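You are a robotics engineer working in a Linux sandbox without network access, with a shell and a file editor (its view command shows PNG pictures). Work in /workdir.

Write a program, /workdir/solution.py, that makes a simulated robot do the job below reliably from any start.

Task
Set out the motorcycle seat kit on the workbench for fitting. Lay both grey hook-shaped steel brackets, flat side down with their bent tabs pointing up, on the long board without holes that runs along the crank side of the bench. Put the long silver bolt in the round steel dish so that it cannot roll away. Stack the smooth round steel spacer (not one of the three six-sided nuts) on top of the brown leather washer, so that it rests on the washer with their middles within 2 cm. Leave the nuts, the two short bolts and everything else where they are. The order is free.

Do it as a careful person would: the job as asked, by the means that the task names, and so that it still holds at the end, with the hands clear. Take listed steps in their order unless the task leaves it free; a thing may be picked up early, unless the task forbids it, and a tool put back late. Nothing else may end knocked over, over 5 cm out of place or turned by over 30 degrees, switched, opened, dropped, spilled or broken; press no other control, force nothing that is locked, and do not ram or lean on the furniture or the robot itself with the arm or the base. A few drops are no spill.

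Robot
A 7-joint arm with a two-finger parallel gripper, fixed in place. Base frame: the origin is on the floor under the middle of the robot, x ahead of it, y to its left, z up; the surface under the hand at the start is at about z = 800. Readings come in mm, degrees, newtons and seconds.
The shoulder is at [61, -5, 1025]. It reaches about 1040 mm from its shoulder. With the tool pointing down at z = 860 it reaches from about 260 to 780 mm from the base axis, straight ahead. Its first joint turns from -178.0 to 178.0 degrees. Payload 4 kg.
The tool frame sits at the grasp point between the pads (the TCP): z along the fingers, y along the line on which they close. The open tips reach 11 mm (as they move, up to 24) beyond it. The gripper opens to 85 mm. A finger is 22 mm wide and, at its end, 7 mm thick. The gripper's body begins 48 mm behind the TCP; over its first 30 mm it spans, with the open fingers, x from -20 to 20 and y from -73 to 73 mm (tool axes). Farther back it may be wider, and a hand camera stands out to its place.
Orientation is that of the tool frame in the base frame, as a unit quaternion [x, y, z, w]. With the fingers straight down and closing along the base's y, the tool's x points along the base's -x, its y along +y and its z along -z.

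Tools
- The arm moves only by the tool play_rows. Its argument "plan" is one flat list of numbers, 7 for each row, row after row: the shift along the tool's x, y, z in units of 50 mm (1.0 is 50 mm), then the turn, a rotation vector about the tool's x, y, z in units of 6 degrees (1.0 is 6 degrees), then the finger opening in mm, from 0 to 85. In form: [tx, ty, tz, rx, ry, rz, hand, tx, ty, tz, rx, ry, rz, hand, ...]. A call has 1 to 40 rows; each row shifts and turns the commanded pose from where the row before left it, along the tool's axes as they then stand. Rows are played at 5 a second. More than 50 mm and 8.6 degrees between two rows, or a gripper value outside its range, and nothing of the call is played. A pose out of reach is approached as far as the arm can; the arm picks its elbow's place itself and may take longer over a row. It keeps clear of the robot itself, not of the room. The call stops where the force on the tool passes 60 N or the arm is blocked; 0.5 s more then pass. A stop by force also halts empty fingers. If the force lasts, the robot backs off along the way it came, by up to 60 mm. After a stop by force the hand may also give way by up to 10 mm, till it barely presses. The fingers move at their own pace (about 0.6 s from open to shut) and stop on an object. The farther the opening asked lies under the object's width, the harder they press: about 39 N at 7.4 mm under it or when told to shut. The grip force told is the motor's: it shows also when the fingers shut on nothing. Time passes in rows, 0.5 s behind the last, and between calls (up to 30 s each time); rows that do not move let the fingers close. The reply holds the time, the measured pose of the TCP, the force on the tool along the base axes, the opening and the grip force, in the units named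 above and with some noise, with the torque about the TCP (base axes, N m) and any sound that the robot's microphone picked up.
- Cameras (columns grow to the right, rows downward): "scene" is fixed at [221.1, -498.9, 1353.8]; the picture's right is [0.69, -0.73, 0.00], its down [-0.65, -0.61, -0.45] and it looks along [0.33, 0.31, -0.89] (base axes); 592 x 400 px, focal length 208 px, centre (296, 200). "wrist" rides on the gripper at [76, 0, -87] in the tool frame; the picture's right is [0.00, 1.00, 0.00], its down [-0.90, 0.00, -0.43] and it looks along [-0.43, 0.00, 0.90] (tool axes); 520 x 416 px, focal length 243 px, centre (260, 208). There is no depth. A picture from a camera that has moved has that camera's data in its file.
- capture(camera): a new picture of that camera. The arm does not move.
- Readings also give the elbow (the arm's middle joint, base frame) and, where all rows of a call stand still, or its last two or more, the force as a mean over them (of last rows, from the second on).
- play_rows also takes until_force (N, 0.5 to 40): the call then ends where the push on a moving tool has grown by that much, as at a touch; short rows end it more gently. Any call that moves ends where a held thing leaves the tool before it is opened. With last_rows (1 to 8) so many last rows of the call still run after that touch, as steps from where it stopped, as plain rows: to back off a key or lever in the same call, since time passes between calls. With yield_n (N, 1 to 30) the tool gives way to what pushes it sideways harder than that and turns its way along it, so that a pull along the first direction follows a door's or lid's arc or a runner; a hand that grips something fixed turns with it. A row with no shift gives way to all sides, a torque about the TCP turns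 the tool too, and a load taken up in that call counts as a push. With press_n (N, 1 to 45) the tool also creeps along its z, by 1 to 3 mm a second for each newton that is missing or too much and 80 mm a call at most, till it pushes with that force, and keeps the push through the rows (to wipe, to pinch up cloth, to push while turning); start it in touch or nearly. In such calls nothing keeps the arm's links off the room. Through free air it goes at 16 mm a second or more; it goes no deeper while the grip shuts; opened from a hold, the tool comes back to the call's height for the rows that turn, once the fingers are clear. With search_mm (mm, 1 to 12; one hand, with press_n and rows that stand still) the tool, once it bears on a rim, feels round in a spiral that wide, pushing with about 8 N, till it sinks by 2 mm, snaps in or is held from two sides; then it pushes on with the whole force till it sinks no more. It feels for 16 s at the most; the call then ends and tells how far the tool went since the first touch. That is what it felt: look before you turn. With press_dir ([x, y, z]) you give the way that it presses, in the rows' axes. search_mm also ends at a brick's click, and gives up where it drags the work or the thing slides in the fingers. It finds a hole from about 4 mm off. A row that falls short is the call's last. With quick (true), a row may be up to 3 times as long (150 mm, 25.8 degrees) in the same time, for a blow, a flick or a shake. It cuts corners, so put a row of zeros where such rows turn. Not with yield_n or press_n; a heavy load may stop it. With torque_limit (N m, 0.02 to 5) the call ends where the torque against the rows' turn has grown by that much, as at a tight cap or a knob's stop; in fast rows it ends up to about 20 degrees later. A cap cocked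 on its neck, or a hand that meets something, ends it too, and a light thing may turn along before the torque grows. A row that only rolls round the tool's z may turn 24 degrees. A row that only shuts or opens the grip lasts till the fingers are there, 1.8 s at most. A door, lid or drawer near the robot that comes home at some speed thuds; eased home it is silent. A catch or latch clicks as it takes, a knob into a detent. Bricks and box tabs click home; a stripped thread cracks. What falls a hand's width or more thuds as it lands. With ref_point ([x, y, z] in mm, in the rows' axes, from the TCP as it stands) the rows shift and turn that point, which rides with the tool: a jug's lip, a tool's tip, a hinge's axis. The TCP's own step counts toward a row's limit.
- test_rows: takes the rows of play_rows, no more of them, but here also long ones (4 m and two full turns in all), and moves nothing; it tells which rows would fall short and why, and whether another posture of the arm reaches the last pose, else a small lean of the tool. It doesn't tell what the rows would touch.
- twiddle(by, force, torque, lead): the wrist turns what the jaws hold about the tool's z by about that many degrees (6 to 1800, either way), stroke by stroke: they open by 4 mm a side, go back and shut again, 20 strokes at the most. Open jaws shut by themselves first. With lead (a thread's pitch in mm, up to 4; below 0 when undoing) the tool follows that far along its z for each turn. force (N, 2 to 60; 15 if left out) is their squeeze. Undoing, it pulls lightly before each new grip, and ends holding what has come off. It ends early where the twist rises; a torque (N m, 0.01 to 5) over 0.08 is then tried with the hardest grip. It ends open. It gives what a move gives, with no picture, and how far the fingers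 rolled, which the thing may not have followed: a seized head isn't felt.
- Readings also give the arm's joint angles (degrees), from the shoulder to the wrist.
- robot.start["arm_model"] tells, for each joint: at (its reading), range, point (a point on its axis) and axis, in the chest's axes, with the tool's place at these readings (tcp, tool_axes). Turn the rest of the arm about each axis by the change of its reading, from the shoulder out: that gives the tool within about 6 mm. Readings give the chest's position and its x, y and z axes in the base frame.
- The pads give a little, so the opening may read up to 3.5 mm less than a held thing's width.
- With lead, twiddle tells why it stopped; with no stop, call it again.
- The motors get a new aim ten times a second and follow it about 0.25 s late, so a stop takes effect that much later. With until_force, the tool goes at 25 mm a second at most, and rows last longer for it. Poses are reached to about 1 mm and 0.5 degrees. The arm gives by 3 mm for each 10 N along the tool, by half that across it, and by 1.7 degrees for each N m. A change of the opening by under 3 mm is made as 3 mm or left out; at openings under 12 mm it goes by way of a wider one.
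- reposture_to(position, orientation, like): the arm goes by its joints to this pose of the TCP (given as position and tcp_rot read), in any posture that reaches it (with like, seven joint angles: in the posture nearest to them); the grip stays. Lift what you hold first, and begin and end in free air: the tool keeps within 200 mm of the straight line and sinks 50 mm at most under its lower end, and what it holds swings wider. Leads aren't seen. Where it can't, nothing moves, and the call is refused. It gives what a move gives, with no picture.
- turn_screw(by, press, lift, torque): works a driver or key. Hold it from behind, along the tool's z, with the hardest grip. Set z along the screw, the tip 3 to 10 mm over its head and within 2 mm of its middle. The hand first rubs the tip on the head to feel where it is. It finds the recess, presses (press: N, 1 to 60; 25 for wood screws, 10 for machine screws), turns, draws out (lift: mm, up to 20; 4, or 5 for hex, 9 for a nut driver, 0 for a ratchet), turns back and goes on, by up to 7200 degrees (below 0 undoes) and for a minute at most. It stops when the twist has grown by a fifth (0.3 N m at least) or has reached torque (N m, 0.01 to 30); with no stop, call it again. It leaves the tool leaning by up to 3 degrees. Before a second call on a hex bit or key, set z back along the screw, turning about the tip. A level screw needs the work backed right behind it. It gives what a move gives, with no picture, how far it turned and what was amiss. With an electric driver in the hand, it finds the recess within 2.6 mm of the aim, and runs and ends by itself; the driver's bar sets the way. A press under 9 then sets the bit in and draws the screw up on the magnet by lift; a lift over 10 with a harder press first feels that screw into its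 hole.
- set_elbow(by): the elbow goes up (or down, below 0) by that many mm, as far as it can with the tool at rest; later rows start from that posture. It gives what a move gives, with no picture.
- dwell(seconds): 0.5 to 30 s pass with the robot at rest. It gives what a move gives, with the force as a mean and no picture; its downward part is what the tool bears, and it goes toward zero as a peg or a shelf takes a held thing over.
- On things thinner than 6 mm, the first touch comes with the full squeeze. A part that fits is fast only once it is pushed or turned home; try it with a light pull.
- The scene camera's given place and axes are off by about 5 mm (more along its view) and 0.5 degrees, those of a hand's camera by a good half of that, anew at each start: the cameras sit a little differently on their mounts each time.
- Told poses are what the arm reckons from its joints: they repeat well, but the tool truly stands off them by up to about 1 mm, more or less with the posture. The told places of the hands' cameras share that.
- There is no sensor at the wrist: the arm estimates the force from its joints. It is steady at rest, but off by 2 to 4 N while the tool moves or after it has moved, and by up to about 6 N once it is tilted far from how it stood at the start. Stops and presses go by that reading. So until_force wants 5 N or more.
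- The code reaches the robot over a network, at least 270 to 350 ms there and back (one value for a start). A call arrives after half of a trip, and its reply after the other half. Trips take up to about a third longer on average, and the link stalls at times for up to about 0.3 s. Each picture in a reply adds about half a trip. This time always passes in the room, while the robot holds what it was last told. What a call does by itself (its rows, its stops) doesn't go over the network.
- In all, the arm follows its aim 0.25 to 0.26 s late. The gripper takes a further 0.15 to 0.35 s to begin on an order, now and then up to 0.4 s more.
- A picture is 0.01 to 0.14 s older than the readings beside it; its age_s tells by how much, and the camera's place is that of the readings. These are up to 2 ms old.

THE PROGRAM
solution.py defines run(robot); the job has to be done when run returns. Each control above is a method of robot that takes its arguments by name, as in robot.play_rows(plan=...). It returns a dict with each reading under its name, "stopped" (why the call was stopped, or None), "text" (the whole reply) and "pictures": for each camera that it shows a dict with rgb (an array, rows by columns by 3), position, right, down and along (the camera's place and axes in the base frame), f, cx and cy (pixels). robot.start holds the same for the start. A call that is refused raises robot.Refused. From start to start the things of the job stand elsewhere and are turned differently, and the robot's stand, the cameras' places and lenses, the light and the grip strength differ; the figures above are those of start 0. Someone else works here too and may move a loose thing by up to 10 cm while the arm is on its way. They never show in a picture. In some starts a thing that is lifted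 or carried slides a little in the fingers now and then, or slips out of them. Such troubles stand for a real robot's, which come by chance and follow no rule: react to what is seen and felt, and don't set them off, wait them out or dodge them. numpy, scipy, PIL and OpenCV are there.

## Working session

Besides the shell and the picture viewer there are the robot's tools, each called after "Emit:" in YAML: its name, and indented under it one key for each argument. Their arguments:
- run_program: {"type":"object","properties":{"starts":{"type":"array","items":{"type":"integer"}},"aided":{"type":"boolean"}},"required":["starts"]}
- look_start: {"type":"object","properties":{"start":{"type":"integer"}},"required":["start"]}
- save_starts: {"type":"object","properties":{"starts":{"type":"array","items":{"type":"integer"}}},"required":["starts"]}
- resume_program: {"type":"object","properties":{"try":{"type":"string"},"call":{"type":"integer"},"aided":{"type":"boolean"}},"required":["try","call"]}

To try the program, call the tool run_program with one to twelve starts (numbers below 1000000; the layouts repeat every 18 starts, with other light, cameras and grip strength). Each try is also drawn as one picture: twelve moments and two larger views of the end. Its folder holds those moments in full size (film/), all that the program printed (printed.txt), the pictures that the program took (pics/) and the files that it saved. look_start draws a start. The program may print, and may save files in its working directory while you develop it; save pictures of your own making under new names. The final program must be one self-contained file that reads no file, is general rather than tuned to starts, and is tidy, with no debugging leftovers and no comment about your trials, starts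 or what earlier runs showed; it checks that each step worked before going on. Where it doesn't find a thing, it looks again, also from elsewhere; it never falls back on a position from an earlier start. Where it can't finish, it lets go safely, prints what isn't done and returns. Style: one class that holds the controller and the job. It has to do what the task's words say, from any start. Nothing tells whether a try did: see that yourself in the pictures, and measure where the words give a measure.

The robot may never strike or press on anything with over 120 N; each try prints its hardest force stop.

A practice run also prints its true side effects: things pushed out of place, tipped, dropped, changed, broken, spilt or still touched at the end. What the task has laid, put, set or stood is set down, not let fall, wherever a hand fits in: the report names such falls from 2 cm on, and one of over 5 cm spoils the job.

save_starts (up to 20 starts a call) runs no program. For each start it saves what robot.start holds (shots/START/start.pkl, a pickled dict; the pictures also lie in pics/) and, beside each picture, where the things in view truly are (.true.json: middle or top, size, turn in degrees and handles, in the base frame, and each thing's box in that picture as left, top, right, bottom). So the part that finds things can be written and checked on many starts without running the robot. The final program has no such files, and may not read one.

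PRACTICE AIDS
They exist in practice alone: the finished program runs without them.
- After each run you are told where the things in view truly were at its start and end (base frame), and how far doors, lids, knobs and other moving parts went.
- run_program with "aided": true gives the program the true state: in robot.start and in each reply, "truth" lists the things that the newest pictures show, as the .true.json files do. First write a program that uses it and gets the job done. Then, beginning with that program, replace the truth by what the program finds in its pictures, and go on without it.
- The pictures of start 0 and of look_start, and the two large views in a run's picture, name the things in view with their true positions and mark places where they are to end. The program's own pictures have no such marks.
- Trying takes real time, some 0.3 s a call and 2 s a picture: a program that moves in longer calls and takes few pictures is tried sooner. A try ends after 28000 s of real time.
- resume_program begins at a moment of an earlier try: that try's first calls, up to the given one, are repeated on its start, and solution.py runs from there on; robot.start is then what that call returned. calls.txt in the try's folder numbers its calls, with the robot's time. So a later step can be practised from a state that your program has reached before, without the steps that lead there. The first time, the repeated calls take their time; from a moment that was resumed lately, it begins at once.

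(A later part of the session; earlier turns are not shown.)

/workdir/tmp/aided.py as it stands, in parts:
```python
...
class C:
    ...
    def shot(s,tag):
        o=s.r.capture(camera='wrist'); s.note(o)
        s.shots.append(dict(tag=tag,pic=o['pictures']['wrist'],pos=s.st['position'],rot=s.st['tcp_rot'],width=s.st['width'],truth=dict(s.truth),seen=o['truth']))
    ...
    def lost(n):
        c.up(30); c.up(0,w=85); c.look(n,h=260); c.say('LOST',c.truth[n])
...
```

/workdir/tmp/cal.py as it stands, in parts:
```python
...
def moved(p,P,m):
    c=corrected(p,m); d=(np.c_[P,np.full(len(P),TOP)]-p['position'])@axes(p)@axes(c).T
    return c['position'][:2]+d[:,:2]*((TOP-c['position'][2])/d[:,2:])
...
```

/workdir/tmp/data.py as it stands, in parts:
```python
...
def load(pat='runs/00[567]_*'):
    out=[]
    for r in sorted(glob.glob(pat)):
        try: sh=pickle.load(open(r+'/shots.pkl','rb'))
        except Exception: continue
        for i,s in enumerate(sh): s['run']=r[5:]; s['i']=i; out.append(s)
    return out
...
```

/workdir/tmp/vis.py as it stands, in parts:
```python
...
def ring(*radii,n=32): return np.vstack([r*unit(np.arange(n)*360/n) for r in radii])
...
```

View /workdir/tmp/m.png

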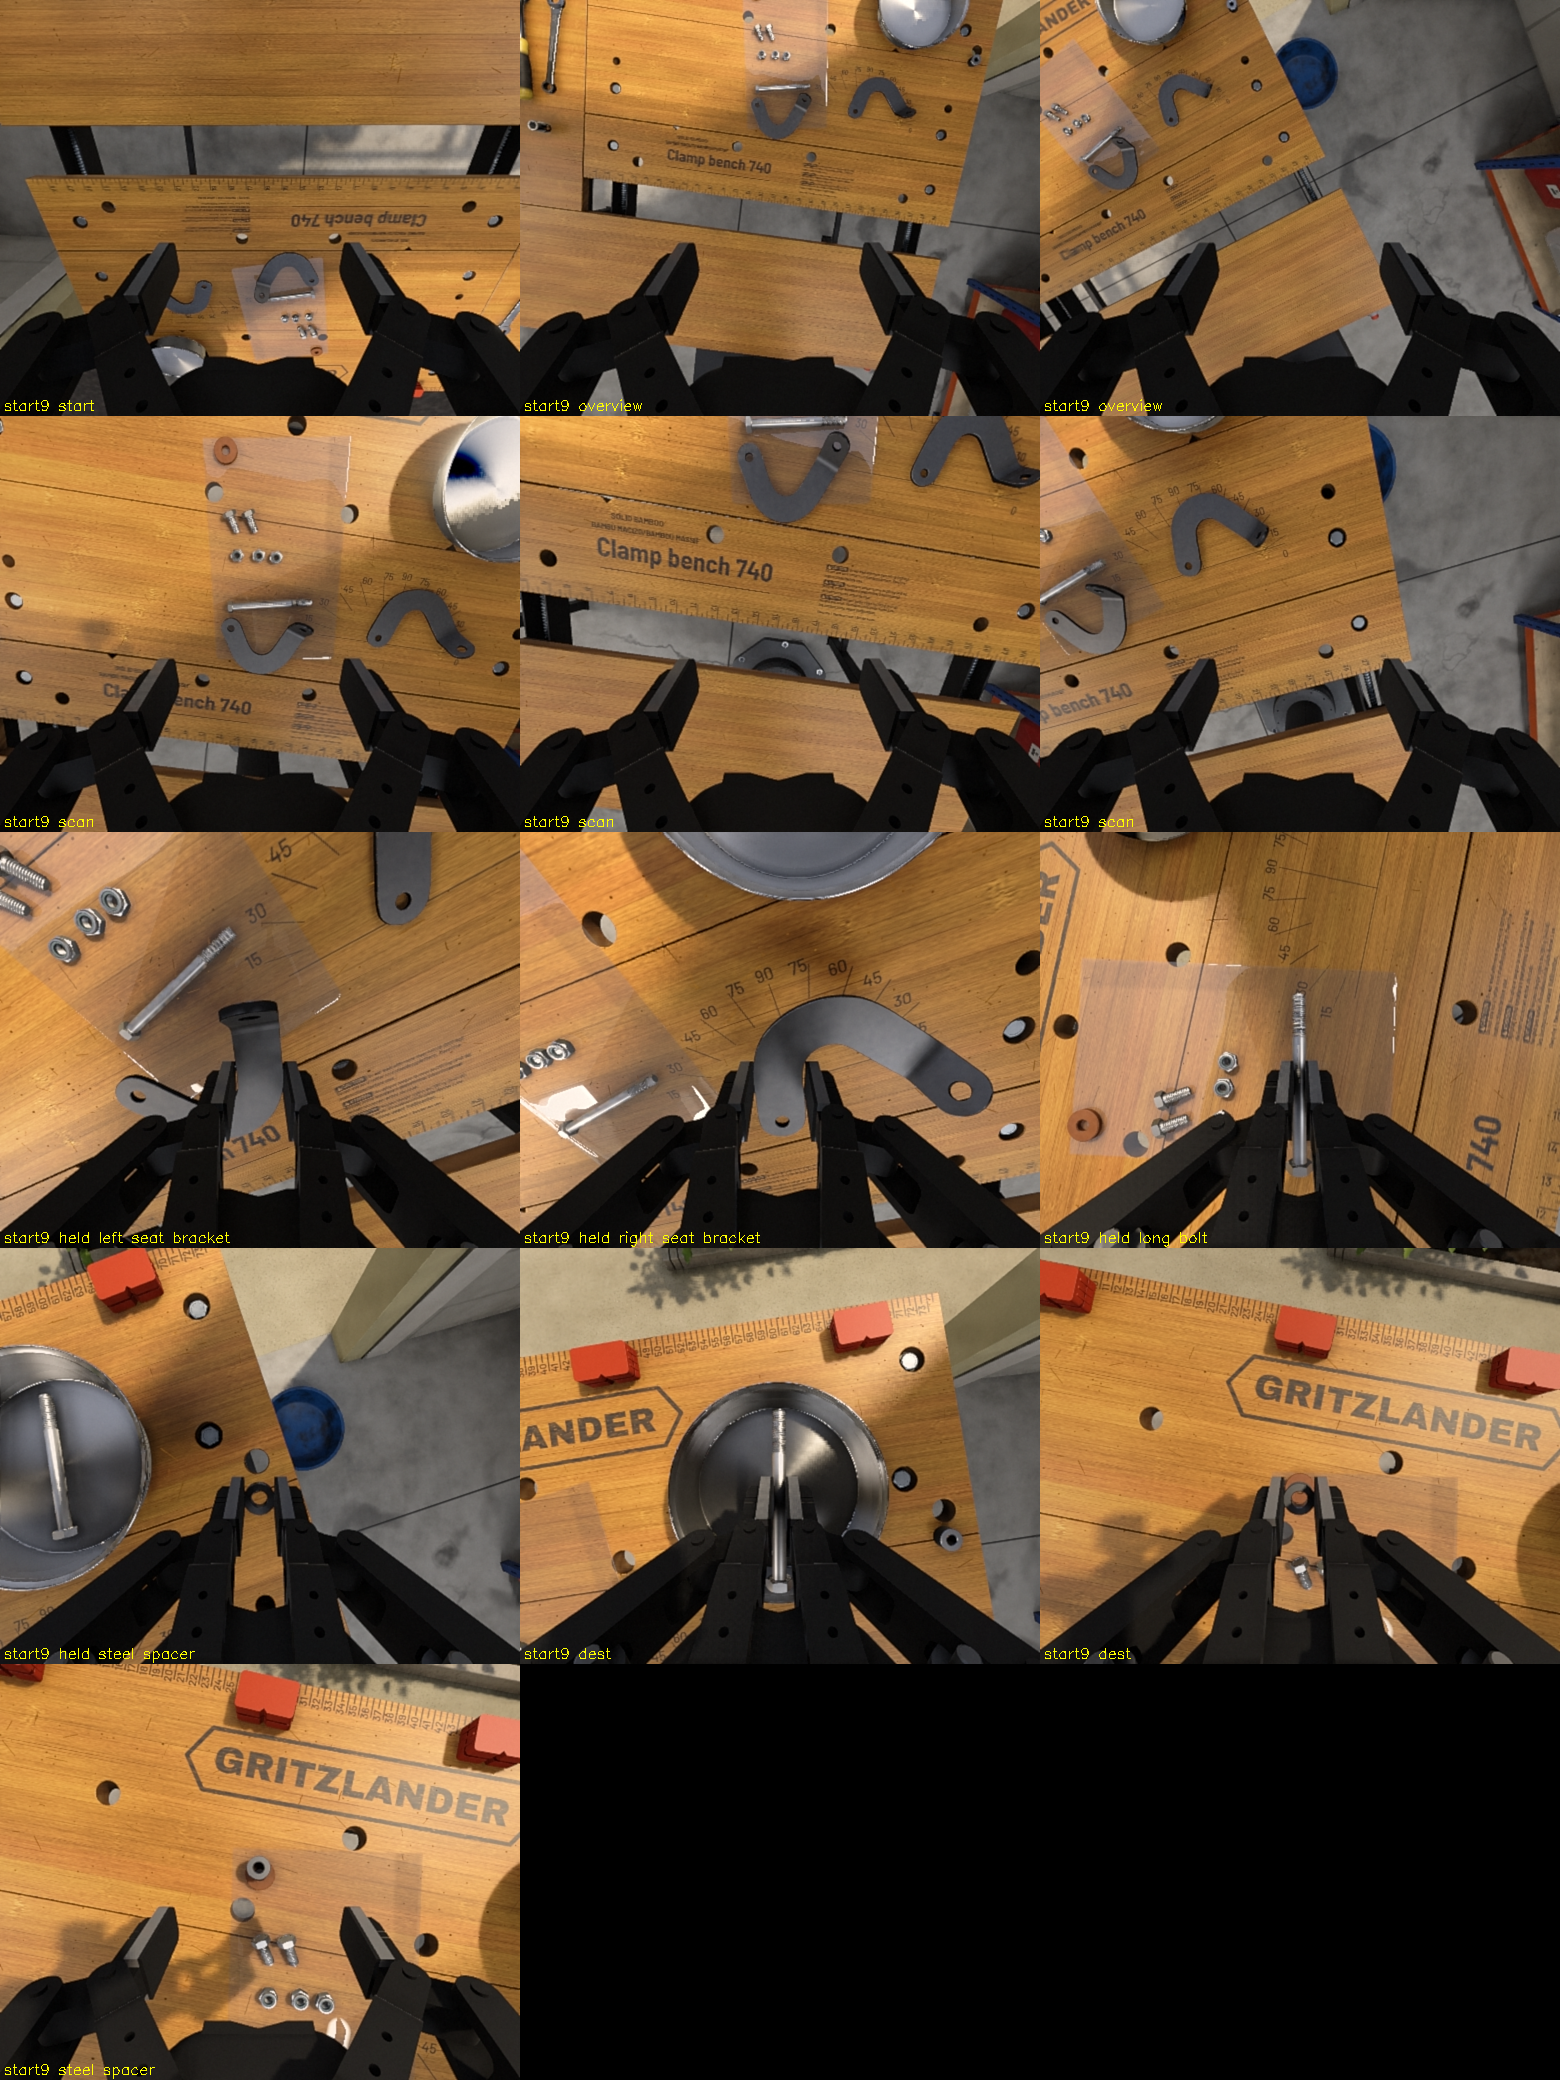

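```bash
cd /workdir; python3 - <<'E'
import pickle,json,glob,numpy as np
for i in range(18):
    st=pickle.load(open(f'shots/{i}/start.pkl','rb'))
    T={}
    for f in glob.glob(f'shots/{i}/pics/*.true.json'):
        j=json.load(open(f)); j=j if isinstance(j,list) else j.get('things',j)
        for t in j: T[t['name']]=t
    g=lambda n:(np.array(T[n].get('centre',T[n].get('top'))[:2]).astype(int).tolist() if n in T else None)
    print(i,np.round(st['position']).astype(int).tolist(),np.round(st['joint angles']).astype(int).tolist(),'board',g('bench front strip'),T.get('bench front strip',{}).get('yaw'),[g(n) for n in['left seat bracket','right seat bracket','long bolt','leather washer','steel spacer','steel parts dish']])
print(st.keys()); print(st['pictures']['wrist'].keys())
E
```

```text
0 [520, -159, 1031] [6, 28, 42, 78, -19, 81, -145] board None None [[587, -282], [343, -310], [587, -334], [668, -458], [445, -475], [282, -487]]
1 [125, -355, 1087] [-79, 7, 1, 92, 0, 82, -100] board [897, -60] 180.0 [[637, -431], [422, -497], [637, -484], [588, -541], [509, -539], [400, -640]]
2 [501, -113, 1062] [6, 21, 30, 80, -11, 82, -156] board [896, -60] 180.0 [[637, -432], [490, -469], [636, -484], [605, -601], [390, -440], [354, -630]]
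3 [421, 184, 1110] [5, 15, -30, 80, 7, 88, 146] board [310, 347] -90.0 [[681, 87], [694, -163], [734, 87], [860, 80], [774, -259], [862, -114]]
4 [432, 156, 1110] [-3, 15, -34, 80, 8, 88, 149] board [310, 346] -90.0 [[681, 87], [705, -47], [734, 87], [899, 71], [711, -214], [877, -157]]
5 [460, -13, 1076] [125, -43, 80, 88, 43, 98, 138] board [896, -60] 180.0 [[637, -432], [400, -483], [636, -484], [582, -575], [505, -528], [400, -640]]
6 [138, -439, 1063] [-80, 19, 1, 80, 0, 81, -100] board [733, -464] 135.0 [[287, -543], [47, -348], [250, -580], [170, -728], [105, -564], [1, -503]]
7 [214, -408, 1034] [-69, 18, 0, 87, 0, 75, -110] board [896, -60] 180.0 [[637, -432], [425, -440], [636, -484], [669, -503], [358, -542], [400, -640]]
8 [415, 198, 1086] [5, 16, -33, 83, 8, 83, 142] board [310, 346] -90.0 [[681, 87], [739, -171], [734, 86], [841, 67], [673, -254], [890, -150]]
9 [482, 42, 1031] [-35, 30, -65, 88, 27, 80, 148] board [310, 346] -90.0 [[681, 87], [728, -104], [734, 86], [887, 157], [828, -256], [891, -126]]
10 [368, 276, 1018] [35, 16, -9, 93, 3, 71, 136] board [310, 396] -90.0 [[681, 137], [719, -10], [734, 136], None, [776, -93], [890, -100]]
11 [324, 325, 1025] [50, 16, -1, 91, 0, 73, 129] board [310, 397] -90.0 [[681, 137], [677, -2], [734, 137], [753, 169], None, [844, -100]]
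12 [425, 338, 1064] [43, 26, 0, 69, 0, 85, 137] board [310, 346] -90.0 [[681, 87], [697, -204], [734, 86], None, [737, -80], [896, -122]]
13 [458, 36, 1048] [-38, 24, -63, 90, 22, 80, 153] board [310, 346] -90.0 [[681, 87], [733, -131], [734, 86], [844, 46], [832, -44], [890, -150]]
14 [165, -429, 1049] [-76, 19, 0, 83, 0, 78, -104] board [847, 90] 180.0 [[587, -281], [385, -297], [587, -334], [676, -469], [459, -391], [333, -495]]
15 [347, -301, 1048] [-45, 15, 2, 88, 0, 76, -133] board [847, 90] 180.0 [[587, -282], [440, -319], [587, -334], [617, -468], [327, -355], [369, -484]]
16 [525, -53, 1021] [22, 27, 45, 83, -19, 78, -156] board [847, 90] 180.0 [[587, -282], [494, -466], [587, -334], [622, -497], [352, -306], [272, -416]]
17 [250, -386, 1060] [-62, 17, 2, 84, -1, 79, -116] board [897, 40] 180.0 [[637, -332], [489, -402], [636, -384], [613, -557], [386, -401], [400, -540]]
dict_keys(['stopped', 'text', 'time', 'position', 'tcp_rot', 'force', 'torque', 'width', 'grip_force', 'joint angles', 'elbow', 'chest position', 'chest axes', 'pictures', 'arm_model'])
dict_keys(['position', 'right', 'down', 'along', 'f', 'cx', 'cy', 'age_s', 'rgb'])
```

```bash
cd /workdir; python3 - <<'E'
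import pickle,numpy as np
for i in range(18):
    st=pickle.load(open(f'shots/{i}/start.pkl','rb'))
    m=st['arm_model']
    if i==0: print(m)
    print(i,st['chest position'],np.round(st['chest axes'][0],3),end=' | ')
E
echo; ls runs/007_start16; grep -n -B2 -A3 "left the" runs/007_start16/log.txt | cut -c1-260 | head -30; grep -h -A2 "^TOUCH\|^DOWN" -B1 runs/007_start10/log.txt | cut -c1-230 | head -12; sed -n 1,12p runs/007_start16/calls.txt | cut -c1-250; grep -h "left the\|push on" runs/007_start16/calls.txt | cut -c1-500 | head -4
```

```text
{'at': [6.07, 28.23, 41.61, 77.87, -18.58, 80.71, -144.96], 'range': [[-175.0, 175.0], [-126.0, 126.0], [-175.0, 175.0], [2.0, 145.0], [-175.0, 175.0], [-117.0, 117.0], [-175.0, 175.0]], 'point': [[60.0, 0.0, -128.4], [60.6, -5.3, 0.0], [160.2, -1.2, 185.4], [262.3, 14.5, 368.7], [433.9, -98.5, 333.2], [519.6, -158.4, 316.2], [519.9, -158.3, 148.8]], 'axis': [[0.0, 0.0, 1.0], [-0.1057, 0.9944, 0.0], [-0.4703, -0.05, -0.8811], [0.5027, 0.8054, -0.3141], [-0.8079, 0.5669, 0.1606], [0.5745, 0.8185, 0.0004], [-0.0009, 0.0002, 1.0]], 'slides': [False, False, False, False, False, False, False], 'tcp': [520.0, -158.4, 6.7], 'tool_axes': [[-1.0, 0.0004, -0.0009], [0.0004, 1.0, -0.0002], [0.0009, -0.0002, -1.0]]}
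0 [0.0, -0.2, 1024.8] [ 1. -0.  0.] | 1 [0.0, -0.1, 1024.9] [1. 0. 0.] | 2 [0.0, -0.0, 1024.6] [ 1. -0.  0.] | 3 [0.1, 0.1, 1024.6] [1. 0. 0.] | 4 [0.1, 0.1, 1024.7] [1. 0. 0.] | 5 [-0.0, 0.0, 1024.9] [ 1. -0.  0.] | 6 [0.0, -0.0, 1024.8] [1. 0. 0.] | 7 [-0.0, 0.0, 1024.7] [ 1. -0.  0.] | 8 [-0.0, 0.1, 1024.7] [ 1. -0.  0.] | 9 [0.0, -0.0, 1025.1] [ 1. -0.  0.] | 10 [0.3, -0.2, 1024.7] [ 1. -0.  0.] | 11 [-0.1, 0.1, 1024.7] [1. 0. 0.] | 12 [0.0, 0.1, 1024.9] [ 1. -0.  0.] | 13 [0.0, -0.0, 1024.8] [ 1. -0.  0.] | 14 [0.1, 0.2, 1024.8] [1. 0. 0.] | 15 [0.1, 0.1, 1025.0] [ 1. -0.  0.] | 16 [0.0, -0.1, 1024.9] [ 1. -0.  0.] | 17 [-0.0, -0.2, 1024.6] [ 1. -0.  0.] | 
calls.txt
film
film.png
log.txt
pics
printed.txt
shots.pkl
solution.py
40-go [ 477.6 -429.8  869.   248.3    0.     0. ] 4 err [-1.3 -0.3  0.1] None w 26.0 19.3 [-0.8, -0.3, -3.0] [-45.8, 47.9, 0.7, 66.2, -0.7, 66.0, -65.2] 
41-REL right seat bracket [26. 27.] -8.0 30 0 [845.0, 877.0] 26.0 True
42:go [376.2 115.2 876.  -85.5   0.    0. ] 25 err [-0.3 -0.3  0.4] stopped in row 25: the held thing left the tool; the w 0.0 16.3 [0.5, -0.1, 0.1] [13.2, 18.6, -8.3, 121.0, 4.2, 40.6, -109.9] 
43-go [ 3.759e+02  1.149e+02  9.064e+02 -8.570e+01  0.000e+00  2.000e-01] 1 err [0.1 0.1 0.9] None w 0.0 16.3 [-0.3, 0.2, 0.1] [12.7, 15.0, -8.6, 118.3, 3.1, 46.7, -108.9] 
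44-go [ 3.759e+02  1.149e+02  9.064e+02 -8.570e+01  0.000e+00  2.000e-01] 1 err [-0.1  0.1  0.3] None w 85.1 0.0 [-0.1, -0.1, -0.1] [12.7, 15.2, -8.6, 118.3, 3.1, 46.8, -108.9] 
45-go [353.7  65.9 961.1  12.6  10.    0. ] 14 err [ 0.5  0.1 -0.1] None w 85.1 0.0 [1.3, -0.3, -0.8] [-2.9, -1.2, -14.8, 126.1, -0.6, 44.8, 1.2] 
go [700.4  96.9 810.1 -23.7   0.    0. ] 14 err [ 1.  -0.8 13.3] stopped in row 7: the force on the tool changed by a w 42.5 0.2 [0.8, -0.8, 2.5] [5.0, 58.4, -9.1, 53.4, 8.4, 68.7, -36.6] 
TOUCH left seat bracket wo 42 lean 0 dz 1.3
go [700.4  96.9 826.  -23.7   0.    0. ] 1 err [-0.2 -0.7 -0.3] None w 42.5 0.0 [-0.6, -1.3, 0.5] [5.0, 58.0, -9.1, 53.8, 8.4, 68.7, -36.7] 
go [700.4  96.9 826.  -23.7   0.    0. ] 1 err [-0.2 -0.8 -0.1] None w 25.2 36.9 [-0.4, -1.2, 0.6] [5.0, 58.0, -9.1, 53.8, 8.4, 68.7, -36.7] 
--
go [329.4 195.9 812.  -23.7   0.    0. ] 16 err [-0.2 -0.3 13.1] stopped in row 11: the force on the tool changed by  w 25.2 36.6 [-0.5, -0.2, 1.4] [27.8, 25.4, -10.4, 124.8, 8.8, 30.7, -68.6] 
DOWN left seat bracket -0.9
go [329.4 195.9 825.1 -23.7   0.    0. ] 1 err [-0.1 -0.2  0. ] None w 40.0 0.0 [-0.1, 0.1, 1.4] [27.8, 25.4, -10.4, 124.8, 8.8, 30.7, -68.6] 
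go [329.4 195.9 895.1 -23.7   0.    0. ] 4 err [-0.3 -0.3  0.3] None w 40.0 0.2 [0.9, -0.2, -0.3] [25.6, 16.3, -12.6, 119.7, 5.1, 44.5, -65.2] 
--
go [706.4  27.8 810.1  62.3   0.    0. ] 14 err [ 0.2 -0.7 12.9] stopped in row 10: the force on the tool changed by  w 42.8 0.3 [-1.4, -1.1, -0.2] [-5.8, 59.7, -21.3, 53.3, 19.4, 70.0, 49.6] 
TOUCH right seat bracket wo 42 lean 0 dz 0.9
1 8.7 s reposture_to
2 9.2 s capture
3 12.3 s play_rows
4 12.7 s capture
5 16.4 s play_rows
6 16.9 s capture
7 19.1 s play_rows
8 19.6 s capture
9 23.8 s play_rows
10 24.2 s capture
11 26.6 s play_rows
12 27.1 s capture
```

```bash
cd /workdir; for d in runs/00[567]_*; do echo "== $d: $(grep -B1 '^GRIP' $d/log.txt | grep '^go' | sed -E 's/.* w ([0-9.]+) ([0-9.]+) .*/\1:\2/' | tr '\n' ' ') slips $(grep -c 'left the' $d/log.txt)"; done; for d in runs/007_start1[367]; do echo == $d; grep -E "^GRIP|^REL|left the|^LOST|^DOWN" $d/log.txt | cut -c1-150; done
```

```text
== runs/005_start0: 26.7:38.8 26.5:39.2 7.6:38.5 17.3:38.5  slips 1
== runs/005_start9: 27.3:31.5 29.1:31.8 7.5:32.3 17.7:31.3  slips 0
== runs/006_start1: 26.8:42.8 26.4:43.3 7.6:42.6 17.2:42.8  slips 0
== runs/006_start12: 27.1:44.3 26.4:44.0 7.6:43.9 17.2:44.1  slips 0
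== runs/006_start13: 27.2:29.9 26.4:29.9  slips 1
== runs/006_start16: 26.8:19.8 26.4:19.9 26.8:19.9 7.6:19.7 17.7:20.1  slips 2
== runs/006_start17: 26.7:21.2 26.4:22.2 26.4:22.0 7.6:22.1 17.2:21.8  slips 1
== runs/006_start3: 27.4:43.9 26.3:43.6 7.8:43.9 17.8:43.4  slips 0
== runs/006_start6: 27.1:27.8 26.4:27.8 7.6:27.6 17.6:27.8  slips 0
== runs/006_start7: 27.4:32.6 26.2:32.9 29.3:32.8 7.6:32.4 17.1:32.2  slips 1
== runs/007_start10: 25.2:36.9 26.0:37.3 7.5:36.8 17.5:36.8  slips 0
== runs/007_start11: 25.6:42.8 26.0:43.2 7.6:42.7 17.6:42.5  slips 0
== runs/007_start13: 25.2:29.9 25.7:29.8 26.0:30.1 7.7:30.1 17.7:29.3  slips 1
== runs/007_start16: 25.3:19.8 26.0:19.8 26.0:20.4 7.6:19.5 17.7:19.9  slips 1
== runs/007_start17: 25.1:21.2 26.1:21.8 7.6:21.7 17.2:22.0  slips 0
== runs/007_start8: 25.6:44.7 26.0:44.8 7.6:44.8 17.6:44.4  slips 0
== runs/007_start13
GRIP left seat bracket 25.2
REL left seat bracket [-34.  28.] -9.0 -68 0 [844.0, 877.0] 25.2 True
go [329.4 195.9 877.3 -23.7   0.    0. ] 16 err [260.6 -63.5  -5.8] stopped in row 6: the held thing left the tool; the  w 0.0 23.0 [-1.9, 0.8, 0.7] [
LOST {'name': 'left seat bracket', 'centre': [616.0, 140.0, 816.0], 'size': [111.0, 83.0, 32.0], 'yaw': -92.0, 'tilt': 0, 'foot_top_z': [800.0, 832.0]
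GRIP left seat bracket 25.7
REL left seat bracket [-33.  28.] -9.0 -67 0 [845.0, 877.0] 25.7 True
REL left seat bracket [-33.  28.] -10.0 -67 0 [851.0, 883.0] 25.7 True
DOWN left seat bracket -0.2
GRIP right seat bracket 26.0
REL right seat bracket [-27. -27.] -9.0 -150 0 [845.0, 876.0] 26.0 True
REL right seat bracket [-26. -28.] -9.0 -150 0 [852.0, 884.0] 26.0 True
DOWN right seat bracket -0.1
GRIP long bolt 7.7
REL long bolt [7. 1.] -22.0 90 92 [842.0, 858.0] 7.7 True
REL long bolt [ 6. -0.] -22.0 89 92 [849.0, 865.0] 7.7 True
DOWN long bolt 0.2
GRIP steel spacer 17.7
REL steel spacer [ 4. -0.] -20.0 116 0 [845.0, 856.0] 17.7 True
REL steel spacer [ 3. -0.] -21.0 116 0 [852.0, 863.0] 17.7 True
DOWN steel spacer -0.7
== runs/007_start16
GRIP left seat bracket 25.3
REL left seat bracket [-35.  28.] -8.0 -67 0 [845.0, 877.0] 25.3 True
REL left seat bracket [-34.  28.] -9.0 -68 0 [851.0, 883.0] 25.3 True
DOWN left seat bracket -0.6
GRIP right seat bracket 26.0
REL right seat bracket [26. 27.] -8.0 30 0 [845.0, 877.0] 26.0 True
go [376.2 115.2 876.  -85.5   0.    0. ] 25 err [-0.3 -0.3  0.4] stopped in row 25: the held thing left the tool; the w 0.0 16.3 [0.5, -0.1, 0.1] [13.
LOST {'name': 'right seat bracket', 'centre': [412.0, 79.0, 816.0], 'size': [113.0, 91.0, 32.0], 'yaw': -49.0, 'tilt': 0, 'foot_top_z': [800.0, 832.0]
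GRIP right seat bracket 26.0
REL right seat bracket [-27. -27.] -9.0 -150 0 [845.0, 877.0] 26.0 True
REL right seat bracket [-26. -27.] -8.0 -150 0 [851.0, 884.0] 26.0 True
DOWN right seat bracket -0.2
GRIP long bolt 7.6
REL long bolt [-1. -1.] -21.0 -90 92 [842.0, 858.0] 7.6 True
REL long bolt [-1.  0.] -19.0 -90 91 [850.0, 866.0] 7.6 True
DOWN long bolt 0.3
GRIP steel spacer 17.7
REL steel spacer [1. 0.] -20.0 -1 0 [845.0, 856.0] 17.7 True
REL steel spacer [1. 1.] -20.0 -1 0 [853.0, 864.0] 17.7 True
DOWN steel spacer -1.3
== runs/007_start17
GRIP left seat bracket 25.1
REL left seat bracket [-35.  28.] -10.0 -68 0 [845.0, 878.0] 25.1 True
REL left seat bracket [-35.  28.] -10.0 -68 0 [853.0, 885.0] 25.1 True
DOWN left seat bracket -0.8
GRIP right seat bracket 26.1
REL right seat bracket [27. 26.] -9.0 30 0 [845.0, 877.0] 26.1 True
REL right seat bracket [28. 26.] -11.0 30 4 [845.0, 887.0] 26.1 True
DOWN right seat bracket -0.0
GRIP long bolt 7.6
REL long bolt [ 0. -0.] -20.0 -90 92 [843.0, 859.0] 7.6 True
REL long bolt [-1. -1.] -20.0 -90 92 [850.0, 866.0] 7.6 True
DOWN long bolt 0.2
GRIP steel spacer 17.2
REL steel spacer [0. 0.] -23.0 -59 0 [845.0, 856.0] 17.2 True
REL steel spacer [ 2. -0.] -21.0 -59 0 [852.0, 863.0] 17.2 True
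DOWN steel spacer -0.8
```

Create /workdir/tmp/main.py:
```python
"""Sets out the seat kit: both brackets on the plain board, the bolt in the dish, the spacer on the washer.

Lengths are in mm and angles in degrees; heights count from the bench top. Everything is found with the
wrist camera, by fitting outlines to pictures that are redrawn as seen from straight above.

A hand pose is [x, y, z, heading, lean, side]: the heading points from the fingers to the camera, the lean
swings the fingertips that way, and the side tilts them along the line on which they close.
"""
from itertools import combinations, product
from types import SimpleNamespace as Record

import cv2
import numpy as np
from scipy import ndimage
from scipy.interpolate import CubicSpline
from scipy.optimize import least_squares, minimize
from scipy.spatial.transform import Rotation

BENCH_Z = 800.0
BOARD_WIDTH = 260.0
SHOULDER = np.array([60.0, 0.0, 1025.0])
WRIST_TO_TCP = 309.5
STRETCH = (268.0, 712.0)                    # usable distances from the shoulder to the wrist
CAMERA = np.array([76.0, 0.0, -87.0])       # in the tool frame
OPEN = 85.0

HOVER, CARRY = 70.0, 26.0                   # room under the fingertips: empty, and with a part
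OVERVIEW, SCAN, CLOSE = 470.0, 300.0, 190.0  # camera heights
CELL, MAP_HALF = 10.0, 1200.0               # the map of the bench
TRIES, LOOKS = 6, 40                        # for each part, and for each search

# What the left finger hides in the wrist picture, in pixels; the right one is its mirror image.
FINGER_OPEN = [(0, 305), (75, 300), (115, 250), (140, 236), (188, 236), (190, 285), (165, 345), (260, 345),
               (260, 416), (0, 416)]
FINGER_SHUT = [(0, 380), (135, 275), (175, 275), (190, 224), (260, 224), (260, 416), (0, 416)]


def unit(angle):
    return np.stack([np.cos(np.radians(angle)), np.sin(np.radians(angle))], -1)


def bearing(vector):
    return np.degrees(np.arctan2(vector[..., 1], vector[..., 0]))


def length(vector):
    return np.linalg.norm(vector, axis=-1)


def wrap(angle):
    return (angle + 180) % 360 - 180


def turned(points, angle):
    cos, sin = unit(angle)
    return np.asarray(points, float) @ np.array([[cos, sin], [-sin, cos]])


def azimuth(point):
    return bearing(point[:2] - SHOULDER[:2])


def tool_axes(heading, lean, side):
    return Rotation.from_euler("ZYX", [heading, -lean, side + 180], degrees=True).as_matrix()


def raised(pose, by):
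    return pose + [0, 0, by, 0, 0, 0]


def circles(*radii, count=24):
    return np.vstack([radius * unit(np.arange(count) * 360 / count) for radius in radii])


def strokes(*lines):
    """Cuts polylines (2D or 3D) into an array of 3D segments."""
    lines = [np.pad(np.asarray(line, float), ((0, 0), (0, 3 - len(line[0])))) for line in lines]
    return np.vstack([np.stack([line[:-1], line[1:]], 1) for line in lines])


def arc(radius, start=0, end=360, count=24):
    return radius * unit(np.linspace(start, end, count + 1))


# A shape tells how a thing looks, what room it takes and how it is held, all about its own middle:
#   level, edges          height of the face that is seen, and its outline (with heights above that face)
#   colour, inner, outer  the colour that it has, points on it, and points beside it
#   yaws, grain, accept   turns to try, mm a pixel in the coarse search, and the score of a sure match
#   body                  upright cylinders (x, y, radius, height) that hold it
#   grips                 (x, y, heading, extra cost) for the fingertips, with the width there and side tilts

def bracket_shape(spine, widths):
    """A flat hook along a spine that runs from its eye to the bend where the tab rises."""
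    knots = np.arange(len(spine))
    curve, steps = CubicSpline(knots, np.array(spine)), np.linspace(0, knots[-1], 30)
    middle, way = curve(steps), bearing(curve(steps, 1))
    across, half = unit(way + 90), np.interp(steps, knots, widths)[:, None] / 2
    eye, bend, slope = middle[0], middle[-1], unit(55)
    on_tab = lambda flat: np.c_[bend + turned(flat * [slope[0], 1], way[-1]), flat[:, 0] * slope[1]]
    tab = np.vstack([[(2, -12.75), (8, -12.75), (15, -12.75)], arc(12.75, -90, 90, 6) + [21.5, 0],
                     [(15, 12.75), (8, 12.75), (2, 12.75)]])
    band = lambda margin: np.vstack([middle + across * (half + margin), middle - across * (half + margin),
                                     eye + arc(half[0] + margin, way[0] + 110, way[0] + 250, 7)])
    return Record(
        level=4, colour="steel", inner=band(-4), outer=band(5),
        edges=strokes(middle + across * half, middle - across * half, eye + arc(4.3, count=8),
                      eye + arc(half[0] - 0.8, way[0] + 100, way[0] + 260, 8), on_tab(tab),
                      on_tab(arc(4.5, count=6) + [21.5, 0])),
        yaws=range(0, 360, 8), grain=3.0, accept=1.15,
        body=[(*point, 14, 4) for point in middle[::3]] + [(*(bend + 10 * unit(way[-1])), 14, 32)],
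        grips=[(*(bend + 2 * unit(way[-1])), way[-1], 0), (*middle[25], way[25], 25), (*middle[5], way[5], 30)],
        width=26.0, sides=[0])


def bolt_shape(level, colour, accept):
    along = np.linspace(-42, 42, 22)
    lines = lambda offset: [np.c_[along, np.full_like(along, y)] for y in (-offset, offset)]
    ends = lambda x: [np.c_[np.full(5, end), np.linspace(-4, 4, 5)] for end in (-x, x)]
    return Record(
        level=level, colour=colour, inner=np.vstack(lines(1.8) + ends(47)), outer=np.vstack(lines(8) + ends(55)),
        edges=strokes(*lines(4), *ends(50)), yaws=range(0, 180, 5), grain=1.6, accept=accept,
        body=[(x, 0, 7, 13) for x in range(-44, 45, 8)],
        grips=[(0, 0, 0, 0), (-14, 0, 0, 8), (14, 0, 0, 8)], width=8.0, sides=[0, -8, 8, -15, 15])


def round_shape(level, radius, bore, colour, accept):
    """A dish, or with a bore a ring."""
    if bore:
        look = dict(edges=strokes(arc(radius), arc(bore)), inner=circles(bore + 1.7, radius - 1.7),
                    outer=circles(radius + 3, radius + 4.5), grain=1.0)
    else:
        look = dict(edges=strokes(arc(radius, count=90)), inner=circles(0.6 * radius, radius - 8, count=90),
                    outer=circles(radius + 10, count=90), grain=2.0)
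    return Record(level=level, colour=colour, radius=radius, bore=bore, yaws=[0], accept=accept,
                  body=[(0, 0, radius + 1, level)], grips=[(0, 0, heading, 0) for heading in range(0, 180, 15)],
                  width=2 * radius, sides=[0, -8, 8], **look)


SHAPES = {
    "narrow bracket": bracket_shape(
        [(-41.5, 14.2), (-34.7, 1.5), (-27.8, -11.1), (-19, -22.3), (-6.4, -29), (8, -28.6), (19.9, -20.6),
         (27.8, -8.8), (33.5, 4.4), (39.3, 17.6)], [25, 25, 25, 26, 27, 26.5, 25.5, 25.5, 25.5, 25.5]),
    "wide bracket": bracket_shape(
        [(39.2, 32), (41, 16.8), (42.8, 1.5), (41.9, -13.8), (33.7, -26.7), (20.2, -34.2), (5, -34.4),
         (-9, -28), (-22.5, -20.6), (-36, -13.5)], [28, 28.5, 28, 27.3, 25.5, 25, 26, 26, 26, 26]),
    "long bolt": bolt_shape(5.5, "steel", 1.2),
    "bolt in dish": bolt_shape(18, None, 0.5),
    "dish": round_shape(42, 74.5, 0, "steel", 1.0),
    "washer": round_shape(5, 12, 4.5, "leather", 0.95),
    "spacer": round_shape(11, 9, 4.3, "steel", 0.95),
    "spacer on washer": round_shape(16, 9, 4.3, "steel", 0.7),
}
TWIN = {"narrow bracket": "wide bracket", "wide bracket": "narrow bracket"}
SEAT = {"narrow bracket": "board", "wide bracket": "board", "long bolt": "dish", "spacer": "washer"}
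SEAT_HEIGHT = {"board": 0.0, "dish": 13.0, "washer": 5.0}


class KitJob:
    def __init__(self, robot):
        self.robot = robot
        self.state = robot.start
        self.pose = self.measured_pose()        # the pose that was last commanded
        self.opening = OPEN
        self.home = self.pose[:2].copy()
        self.mount = np.zeros(6)                # shift and turn of the camera on its mount
        self.pictures = []
        self.things = {}                        # name -> its latest sure sighting
        self.lost = {}                          # name -> (first picture that counts, where to begin looking)
        self.bumps = []                         # cylinders for what the fingers have met
        self.held = None
        self.board = None                       # for each cell, its distance from the plain board's edge
        steps = np.arange(-MAP_HALF, MAP_HALF, CELL)
        self.cells = np.stack(np.meshgrid(steps, steps), -1)

    # ---- The job ----

    def run(self):
        done = dict.fromkeys(SEAT, False)
        try:
            self.survey()
            for name in SEAT:
                done[name] = self.set_out(name)
            for name in SEAT:
                done[name] = self.is_in_place(name) or self.set_out(name)
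        except self.robot.Refused as refusal:
            print("The robot refused a call:", refusal)
        self.withdraw()
        for name in SEAT:
            if not done[name]:
                print(f"Not done: the {name} is not seen at its place ({SEAT[name]}).")
        if all(done.values()):
            print("The kit is set out.")

    def survey(self):
        """Maps the bench, finds the board and the kit, and calibrates the camera on the way."""
        self.straighten()
        self.look(self.home, OVERVIEW)
        while self.explore(OVERVIEW, self.home, self.pictures):
            pass
        self.find_board()
        for name in ("dish", "narrow bracket", "wide bracket", "long bolt", "washer", "spacer"):
            self.locate(name)
        offset = self.kit_middle() - SHOULDER[:2]
        for roll in (-70, 70):
            self.look(SHOULDER[:2] + offset * min(1, 580 / length(offset)), 245, roll)
        self.calibrate()

    def set_out(self, name):
        """Brings a part to its place, beginning afresh after a slip or when something has moved."""
        for _ in range(TRIES):
            if not self.locate(name):
                return False
            goal = self.goal_for(name)
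            if goal is None:
                return False
            if not self.pick(name, goal):
                continue
            placed = self.deliver(goal)
            if (placed or SEAT[name] != "board") and self.is_in_place(name):
                return True
        return False

    def goal_for(self, name):
        """The middle of the part's seat, or the nearest free place well inside the board."""
        if SEAT[name] != "board":
            return self.things[SEAT[name]].xy if self.locate(SEAT[name]) else None
        if not self.find_board():
            return None
        free = (self.board >= 105) & (abs(length(self.cells - SHOULDER[:2]) - 460) <= 185)
        for other, thing in self.things.items():
            if other != name:
                free &= length(self.cells - thing.xy) >= 160
        places = self.cells[free]
        return places[np.argmin(length(places - self.things[name].xy))] if len(places) else None

    def is_in_place(self, name):
        """Takes a new look and tells whether the part lies as it should."""
        if name == "spacer":
            return self.is_stacked()
        subject = "dish" if name == "long bolt" else name
        if subject in self.things:
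            self.forget(subject)
            self.locate(subject)
        elif subject in self.lost:
            self.locate(subject)
        seen = self.things.get(subject)
        if seen is None:
            return False
        if name == "long bolt":
            return bool(self.spot(seen.picture, "bolt in dish", seen.xy, 30)
                        or self.spot(self.look(seen.xy + 40 * unit(azimuth(seen.xy) + 90), 230, 40),
                                     "bolt in dish", seen.xy, 30))
        return self.board is not None and self.board[self.cell_of(seen.xy)] >= 70

    def is_stacked(self):
        """The spacer is seen where the washer lies, with leather showing round its foot."""
        if "washer" not in self.things:
            return False
        place = self.things["washer"].xy
        for roll in (0, 50):
            picture = self.look(place + (roll / 2) * unit(azimuth(place) + 90), CLOSE, roll)
            spacer = self.spot(picture, "spacer on washer", place, 8)
            if spacer:
                view = self.detail(picture, place, 30, SHAPES["washer"].level)
                rim, beside = (self.sample(view, "leather", place + circles(radius)) for radius in (10.5, 16))
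                if np.percentile(rim, 75) > np.median(beside) + 0.1:
                    return True
        return False

    def withdraw(self):
        """Sets down what may still be held, and leaves the hand open and clear."""
        try:
            if self.held:
                self.put_back()
            self.move(np.r_[self.pose[:2], max(self.pose[2], BENCH_Z + 150), self.pose[3:]])
            self.set_fingers(OPEN)
        except self.robot.Refused as refusal:
            print("The hand could not withdraw:", refusal)

    # ---- Picking and placing ----

    def pick(self, name, goal):
        shape, thing = SHAPES[name], self.things[name]
        grip = self.plan_grip(name, goal)
        if grip is None:
            self.forget(name)
            return False
        if not self.move(raised(grip, HOVER), OPEN):
            self.straighten()
            return False
        seen = self.spot(self.capture(), name, thing.xy, 12, 0.7)
        twist = wrap(2 * (seen.yaw - thing.yaw)) / 2 if seen and len(shape.yaws) > 1 else 0
        if not seen or abs(twist) > 10:
            self.forget(name)
            return False
        grip = np.r_[seen.xy + turned(grip[:2] - thing.xy, twist), grip[2], grip[3] + twist, grip[4:]]

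        floor = self.floor_under(name)
        gape = shape.width + 15
        touch = raised(grip, self.tip_drop(grip, gape) - self.tip_drop(grip, shape.width))
        self.move(raised(grip, HOVER), gape)
        height = self.touch_down(touch, 18)
        if height is None or height > floor + 4:
            self.bumps += [(*tip[:2], 6, 15) for tip in self.hand_points(touch, gape)[:2]]
        else:
            self.move(raised(grip, max(height, floor) + 1))
            self.set_fingers(0)
            if abs(self.state["width"] - shape.width + 0.5) < 3.5:
                self.held = Record(name=name, grip=raised(self.pose, -floor), xy=seen.xy, picture=thing.picture)
                self.forget(name)
                return True
        self.release(gape)
        self.forget(name)
        return False

    def floor_under(self, name):
        """How far over the bench the fingertips must stay so as not to take the washer along."""
        washer = self.things.get("washer")
        over_washer = name == "spacer" and washer and length(self.things[name].xy - washer.xy) < 21
        return SEAT_HEIGHT["washer"] if over_washer else 0.0

    def deliver(self, goal):
        """Carries the held part to its place and sets it down. If that fails, the hand ends empty too."""
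        name = self.held.name
        seat = SEAT[name]
        for attempt in range(5):
            landing, _ = self.plan_landing(name, self.held.grip, self.held.xy, goal)
            if landing is None:
                break
            if seat != "board":
                back = 110 if attempt == 2 else 45
                if not self.carry(landing - np.r_[back * unit(landing[3]), 0, 0, 0, 0]):
                    break
                picture = self.capture()
                seen = self.spot(picture, seat, goal, 12, 0.7) or self.spot(picture, seat, goal, 140, 0.8)
                if not seen:
                    continue
                shift, goal = seen.xy - goal, seen.xy
                self.things[seat] = seen
                if length(shift) > 12:
                    continue
                landing[:2] += shift
            if not self.carry(landing):
                break
            if self.set_down(landing, 7):
                self.forget(name, goal)
                return True
            if seat == "board":
                break
        if not self.is_holding():
            self.held = None
            self.forget(name, self.pose[:2].copy())
            self.release(self.opening)
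        else:
            self.put_back()
            if seat != "board":
                self.forget(seat)
        return False

    def put_back(self):
        self.carry(self.held.grip)
        self.set_down(np.r_[self.pose[:2], self.held.grip[2], self.pose[3:]], np.inf)

    def set_down(self, landing, leeway):
        """Lowers the part till it bears and lets go, unless it bears too far from the height expected."""
        height = self.touch_down(landing, 14)
        if leeway < np.inf and not (self.is_holding() and height is not None and abs(height) < leeway):
            return False
        width, self.held = SHAPES[self.held.name].width, None
        self.release(width + 13)
        return True

    def release(self, gape):
        self.set_fingers(gape)
        clear = BENCH_Z + HOVER + 25
        self.move(raised(self.pose, max(clear - self.pose[2], 0)), step=20)
        self.set_fingers(OPEN)

    def is_holding(self):
        return self.state["width"] > SHAPES[self.held.name].width - 4.5

    def carry(self, pose):
        """Takes the held part to a place over this pose: low, but over whatever stands along the way."""
        shape = SHAPES[self.held.name]
        body = np.array(shape.body)
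        reach = (length(body[:, :2]) + body[:, 2]).max() + length(self.held.grip[:2] - self.held.xy) + 20
        path = self.route(np.r_[pose[:2], self.pose[2], pose[3:]], 32)
        room = np.full(len(path), CARRY)
        for x, y, radius, height in self.obstacles():
            beyond = np.maximum(length(path[:, :2] - [x, y]) - radius - reach, 0)
            room = np.maximum(room, height + 10 - 0.6 * beyond)
        if SEAT[self.held.name] == "dish":
            room[:] = room.max()
        path[:, 2] = self.held.grip[2] + room
        return (self.move(np.r_[self.pose[:2], path[0, 2], self.pose[3:]], step=10) and self.is_holding()
                and self.follow(path) and self.is_holding())

    def touch_down(self, pose, start):
        """Feels down from `start` above a pose. Gives the height over it of the touch, or None without one."""
        if not self.move(raised(pose, start), step=20):
            return None
        for force in (6, 11):
            if self.move(raised(pose, -12), step=1.5, until_force=force):
                return None
            if self.pose[2] - pose[2] < 3 or (self.held and not self.is_holding()):
                break
        return self.pose[2] - pose[2]

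    # ---- Planning ----

    def plan_grip(self, name, goal):
        """The hand pose, with the tips on the bench, that takes the part best and can also set it down."""
        shape, thing = SHAPES[name], self.things[name]
        obstacles = self.obstacles(name, "washer" if self.floor_under(name) else name)
        view = self.detail(thing.picture, thing.xy, 100, 5)
        options = []
        for (x, y, way, cost), flip, lean, side in product(shape.grips, (0, 180), range(0, 46, 5), shape.sides):
            pose = np.array([0, 0, 0, thing.yaw + way + flip, lean, side])
            tip = tool_axes(*pose[3:]) @ [-5.5 * min(lean / 20, 1), 0, self.tip_reach(shape.width)]
            pose[:2] = thing.xy + turned((x, y), thing.yaw) - tip[:2]
            pose[2] = BENCH_Z + self.tip_drop(pose, shape.width)
            if self.can_reach(pose):
                roll = abs(wrap(pose[3] - azimuth(pose)))
                cost += lean + 3 * abs(side) + 0.03 * roll + self.crowding(pose, shape.width + 15, obstacles, view)
                options.append((cost, pose))
        best, least = None, np.inf
        for cost, pose in sorted(options, key=lambda option: option[0]):
            if cost >= least - 5:
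                break
            cost += self.plan_landing(name, pose, thing.xy, goal)[1]
            if cost < least:
                best, least = pose, cost
        return best

    def plan_landing(self, name, grip, xy, goal):
        """The pose that sets down at the goal what `grip` took at xy, as level as it lay, and its cost."""
        seat = SEAT[name]
        obstacles = self.obstacles(name, seat)
        view = None
        best, least = None, np.inf
        for heading in azimuth(goal) + np.arange(-120, 121, 15):
            pose = np.r_[goal + turned(grip[:2] - xy, heading - grip[3]), grip[2] + SEAT_HEIGHT[seat], heading,
                         grip[4:]]
            if not self.can_reach(pose):
                continue
            if view is None and seat == "washer":
                view = self.detail(self.things[seat].picture, goal, 50, 5)
            cost = (0.02 * abs(wrap(heading - grip[3])) + 0.03 * abs(wrap(heading - azimuth(goal)))
                    + self.crowding(pose, SHAPES[name].width + 13, obstacles, view))
            if cost < least:
                best, least = pose, cost
        return best, least

    def crowding(self, pose, gape, obstacles, view):
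        """A cost for coming near known things, and for fingertips on anything that is not bare bench."""
        points = self.hand_points(pose, gape)
        beside = length(points[:, None, :2] - obstacles[:, :2]) - obstacles[:, 2]
        above = points[:, 2:] - BENCH_Z - obstacles[:, 3]
        cost = 10 * max(0, 6 - np.maximum(beside, above).min(initial=np.inf))
        if view is not None:
            patches = (points[:6, None, :2] + circles(3, count=6)).reshape(-1, 2)
            cost += 60 * self.sample(view, "clutter", patches).mean()
        return cost

    def obstacles(self, *but):
        cylinders = list(self.bumps)
        for name, thing in self.things.items():
            if name not in but:
                cylinders += [(*(thing.xy + turned(part[:2], thing.yaw)), *part[2:]) for part in SHAPES[name].body]
        return np.reshape(cylinders, (-1, 4))

    def hand_points(self, pose, gape):
        """Points on the outside of the hand, those of the fingertips first."""
        sections = [(0, 11, gape / 2 + 4), (0, 11, gape / 2 + 7), (18, 11, gape / 2 + 9), (37, 11, gape / 2 + 14),
                    (45, 16, gape / 2 + 30), (70, 20, 73), (70, 20, 25), (110, 40, 25)]
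        points = [(x * depth, y * span, self.tip_reach(gape) - back)
                  for back, depth, span in sections for x in (0, -1, 1) for y in (-1, 1)]
        return pose[:3] + np.array(points) @ tool_axes(*pose[3:]).T

    @staticmethod
    def tip_reach(opening):
        """How far beyond the TCP the fingertips reach as their linkage swings."""
        return 11 + 0.94 * (np.sqrt(57.15 ** 2 - (opening / 2 - 4.9) ** 2) - 43.04)

    def tip_drop(self, pose, opening):
        """How far under the TCP the lowest corner of the fingertips lies."""
        return abs(tool_axes(*pose[3:])[2]) @ [11, opening / 2 + 7, self.tip_reach(opening)]

    @staticmethod
    def stretch(pose):
        return length(pose[:3] - WRIST_TO_TCP * tool_axes(*pose[3:])[:, 2] - SHOULDER)

    def can_reach(self, pose):
        return (abs(wrap(pose[3] - azimuth(pose))) <= 140 and length(pose[:2] - SHOULDER[:2]) > 220
                and self.stretch(pose) > STRETCH[0] and self.stretch(raised(pose, 50)) < STRETCH[1])

    # ---- Searching ----

    def locate(self, name):
        """Makes sure that a thing's place is known: looks closely at likely spots, and further afield."""
        if name in self.things:
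            return True
        first, hint = self.lost.get(name, (0, self.kit_middle()))
        height = CLOSE + SHAPES[name].level
        leads = [Record(xy=hint, grade=1, sure=False)] if name in self.lost else []
        visited, scanned, bar = [], first, 0.7
        visits = lambda lead: sum(length(lead.xy - place) < 25 for place in visited)
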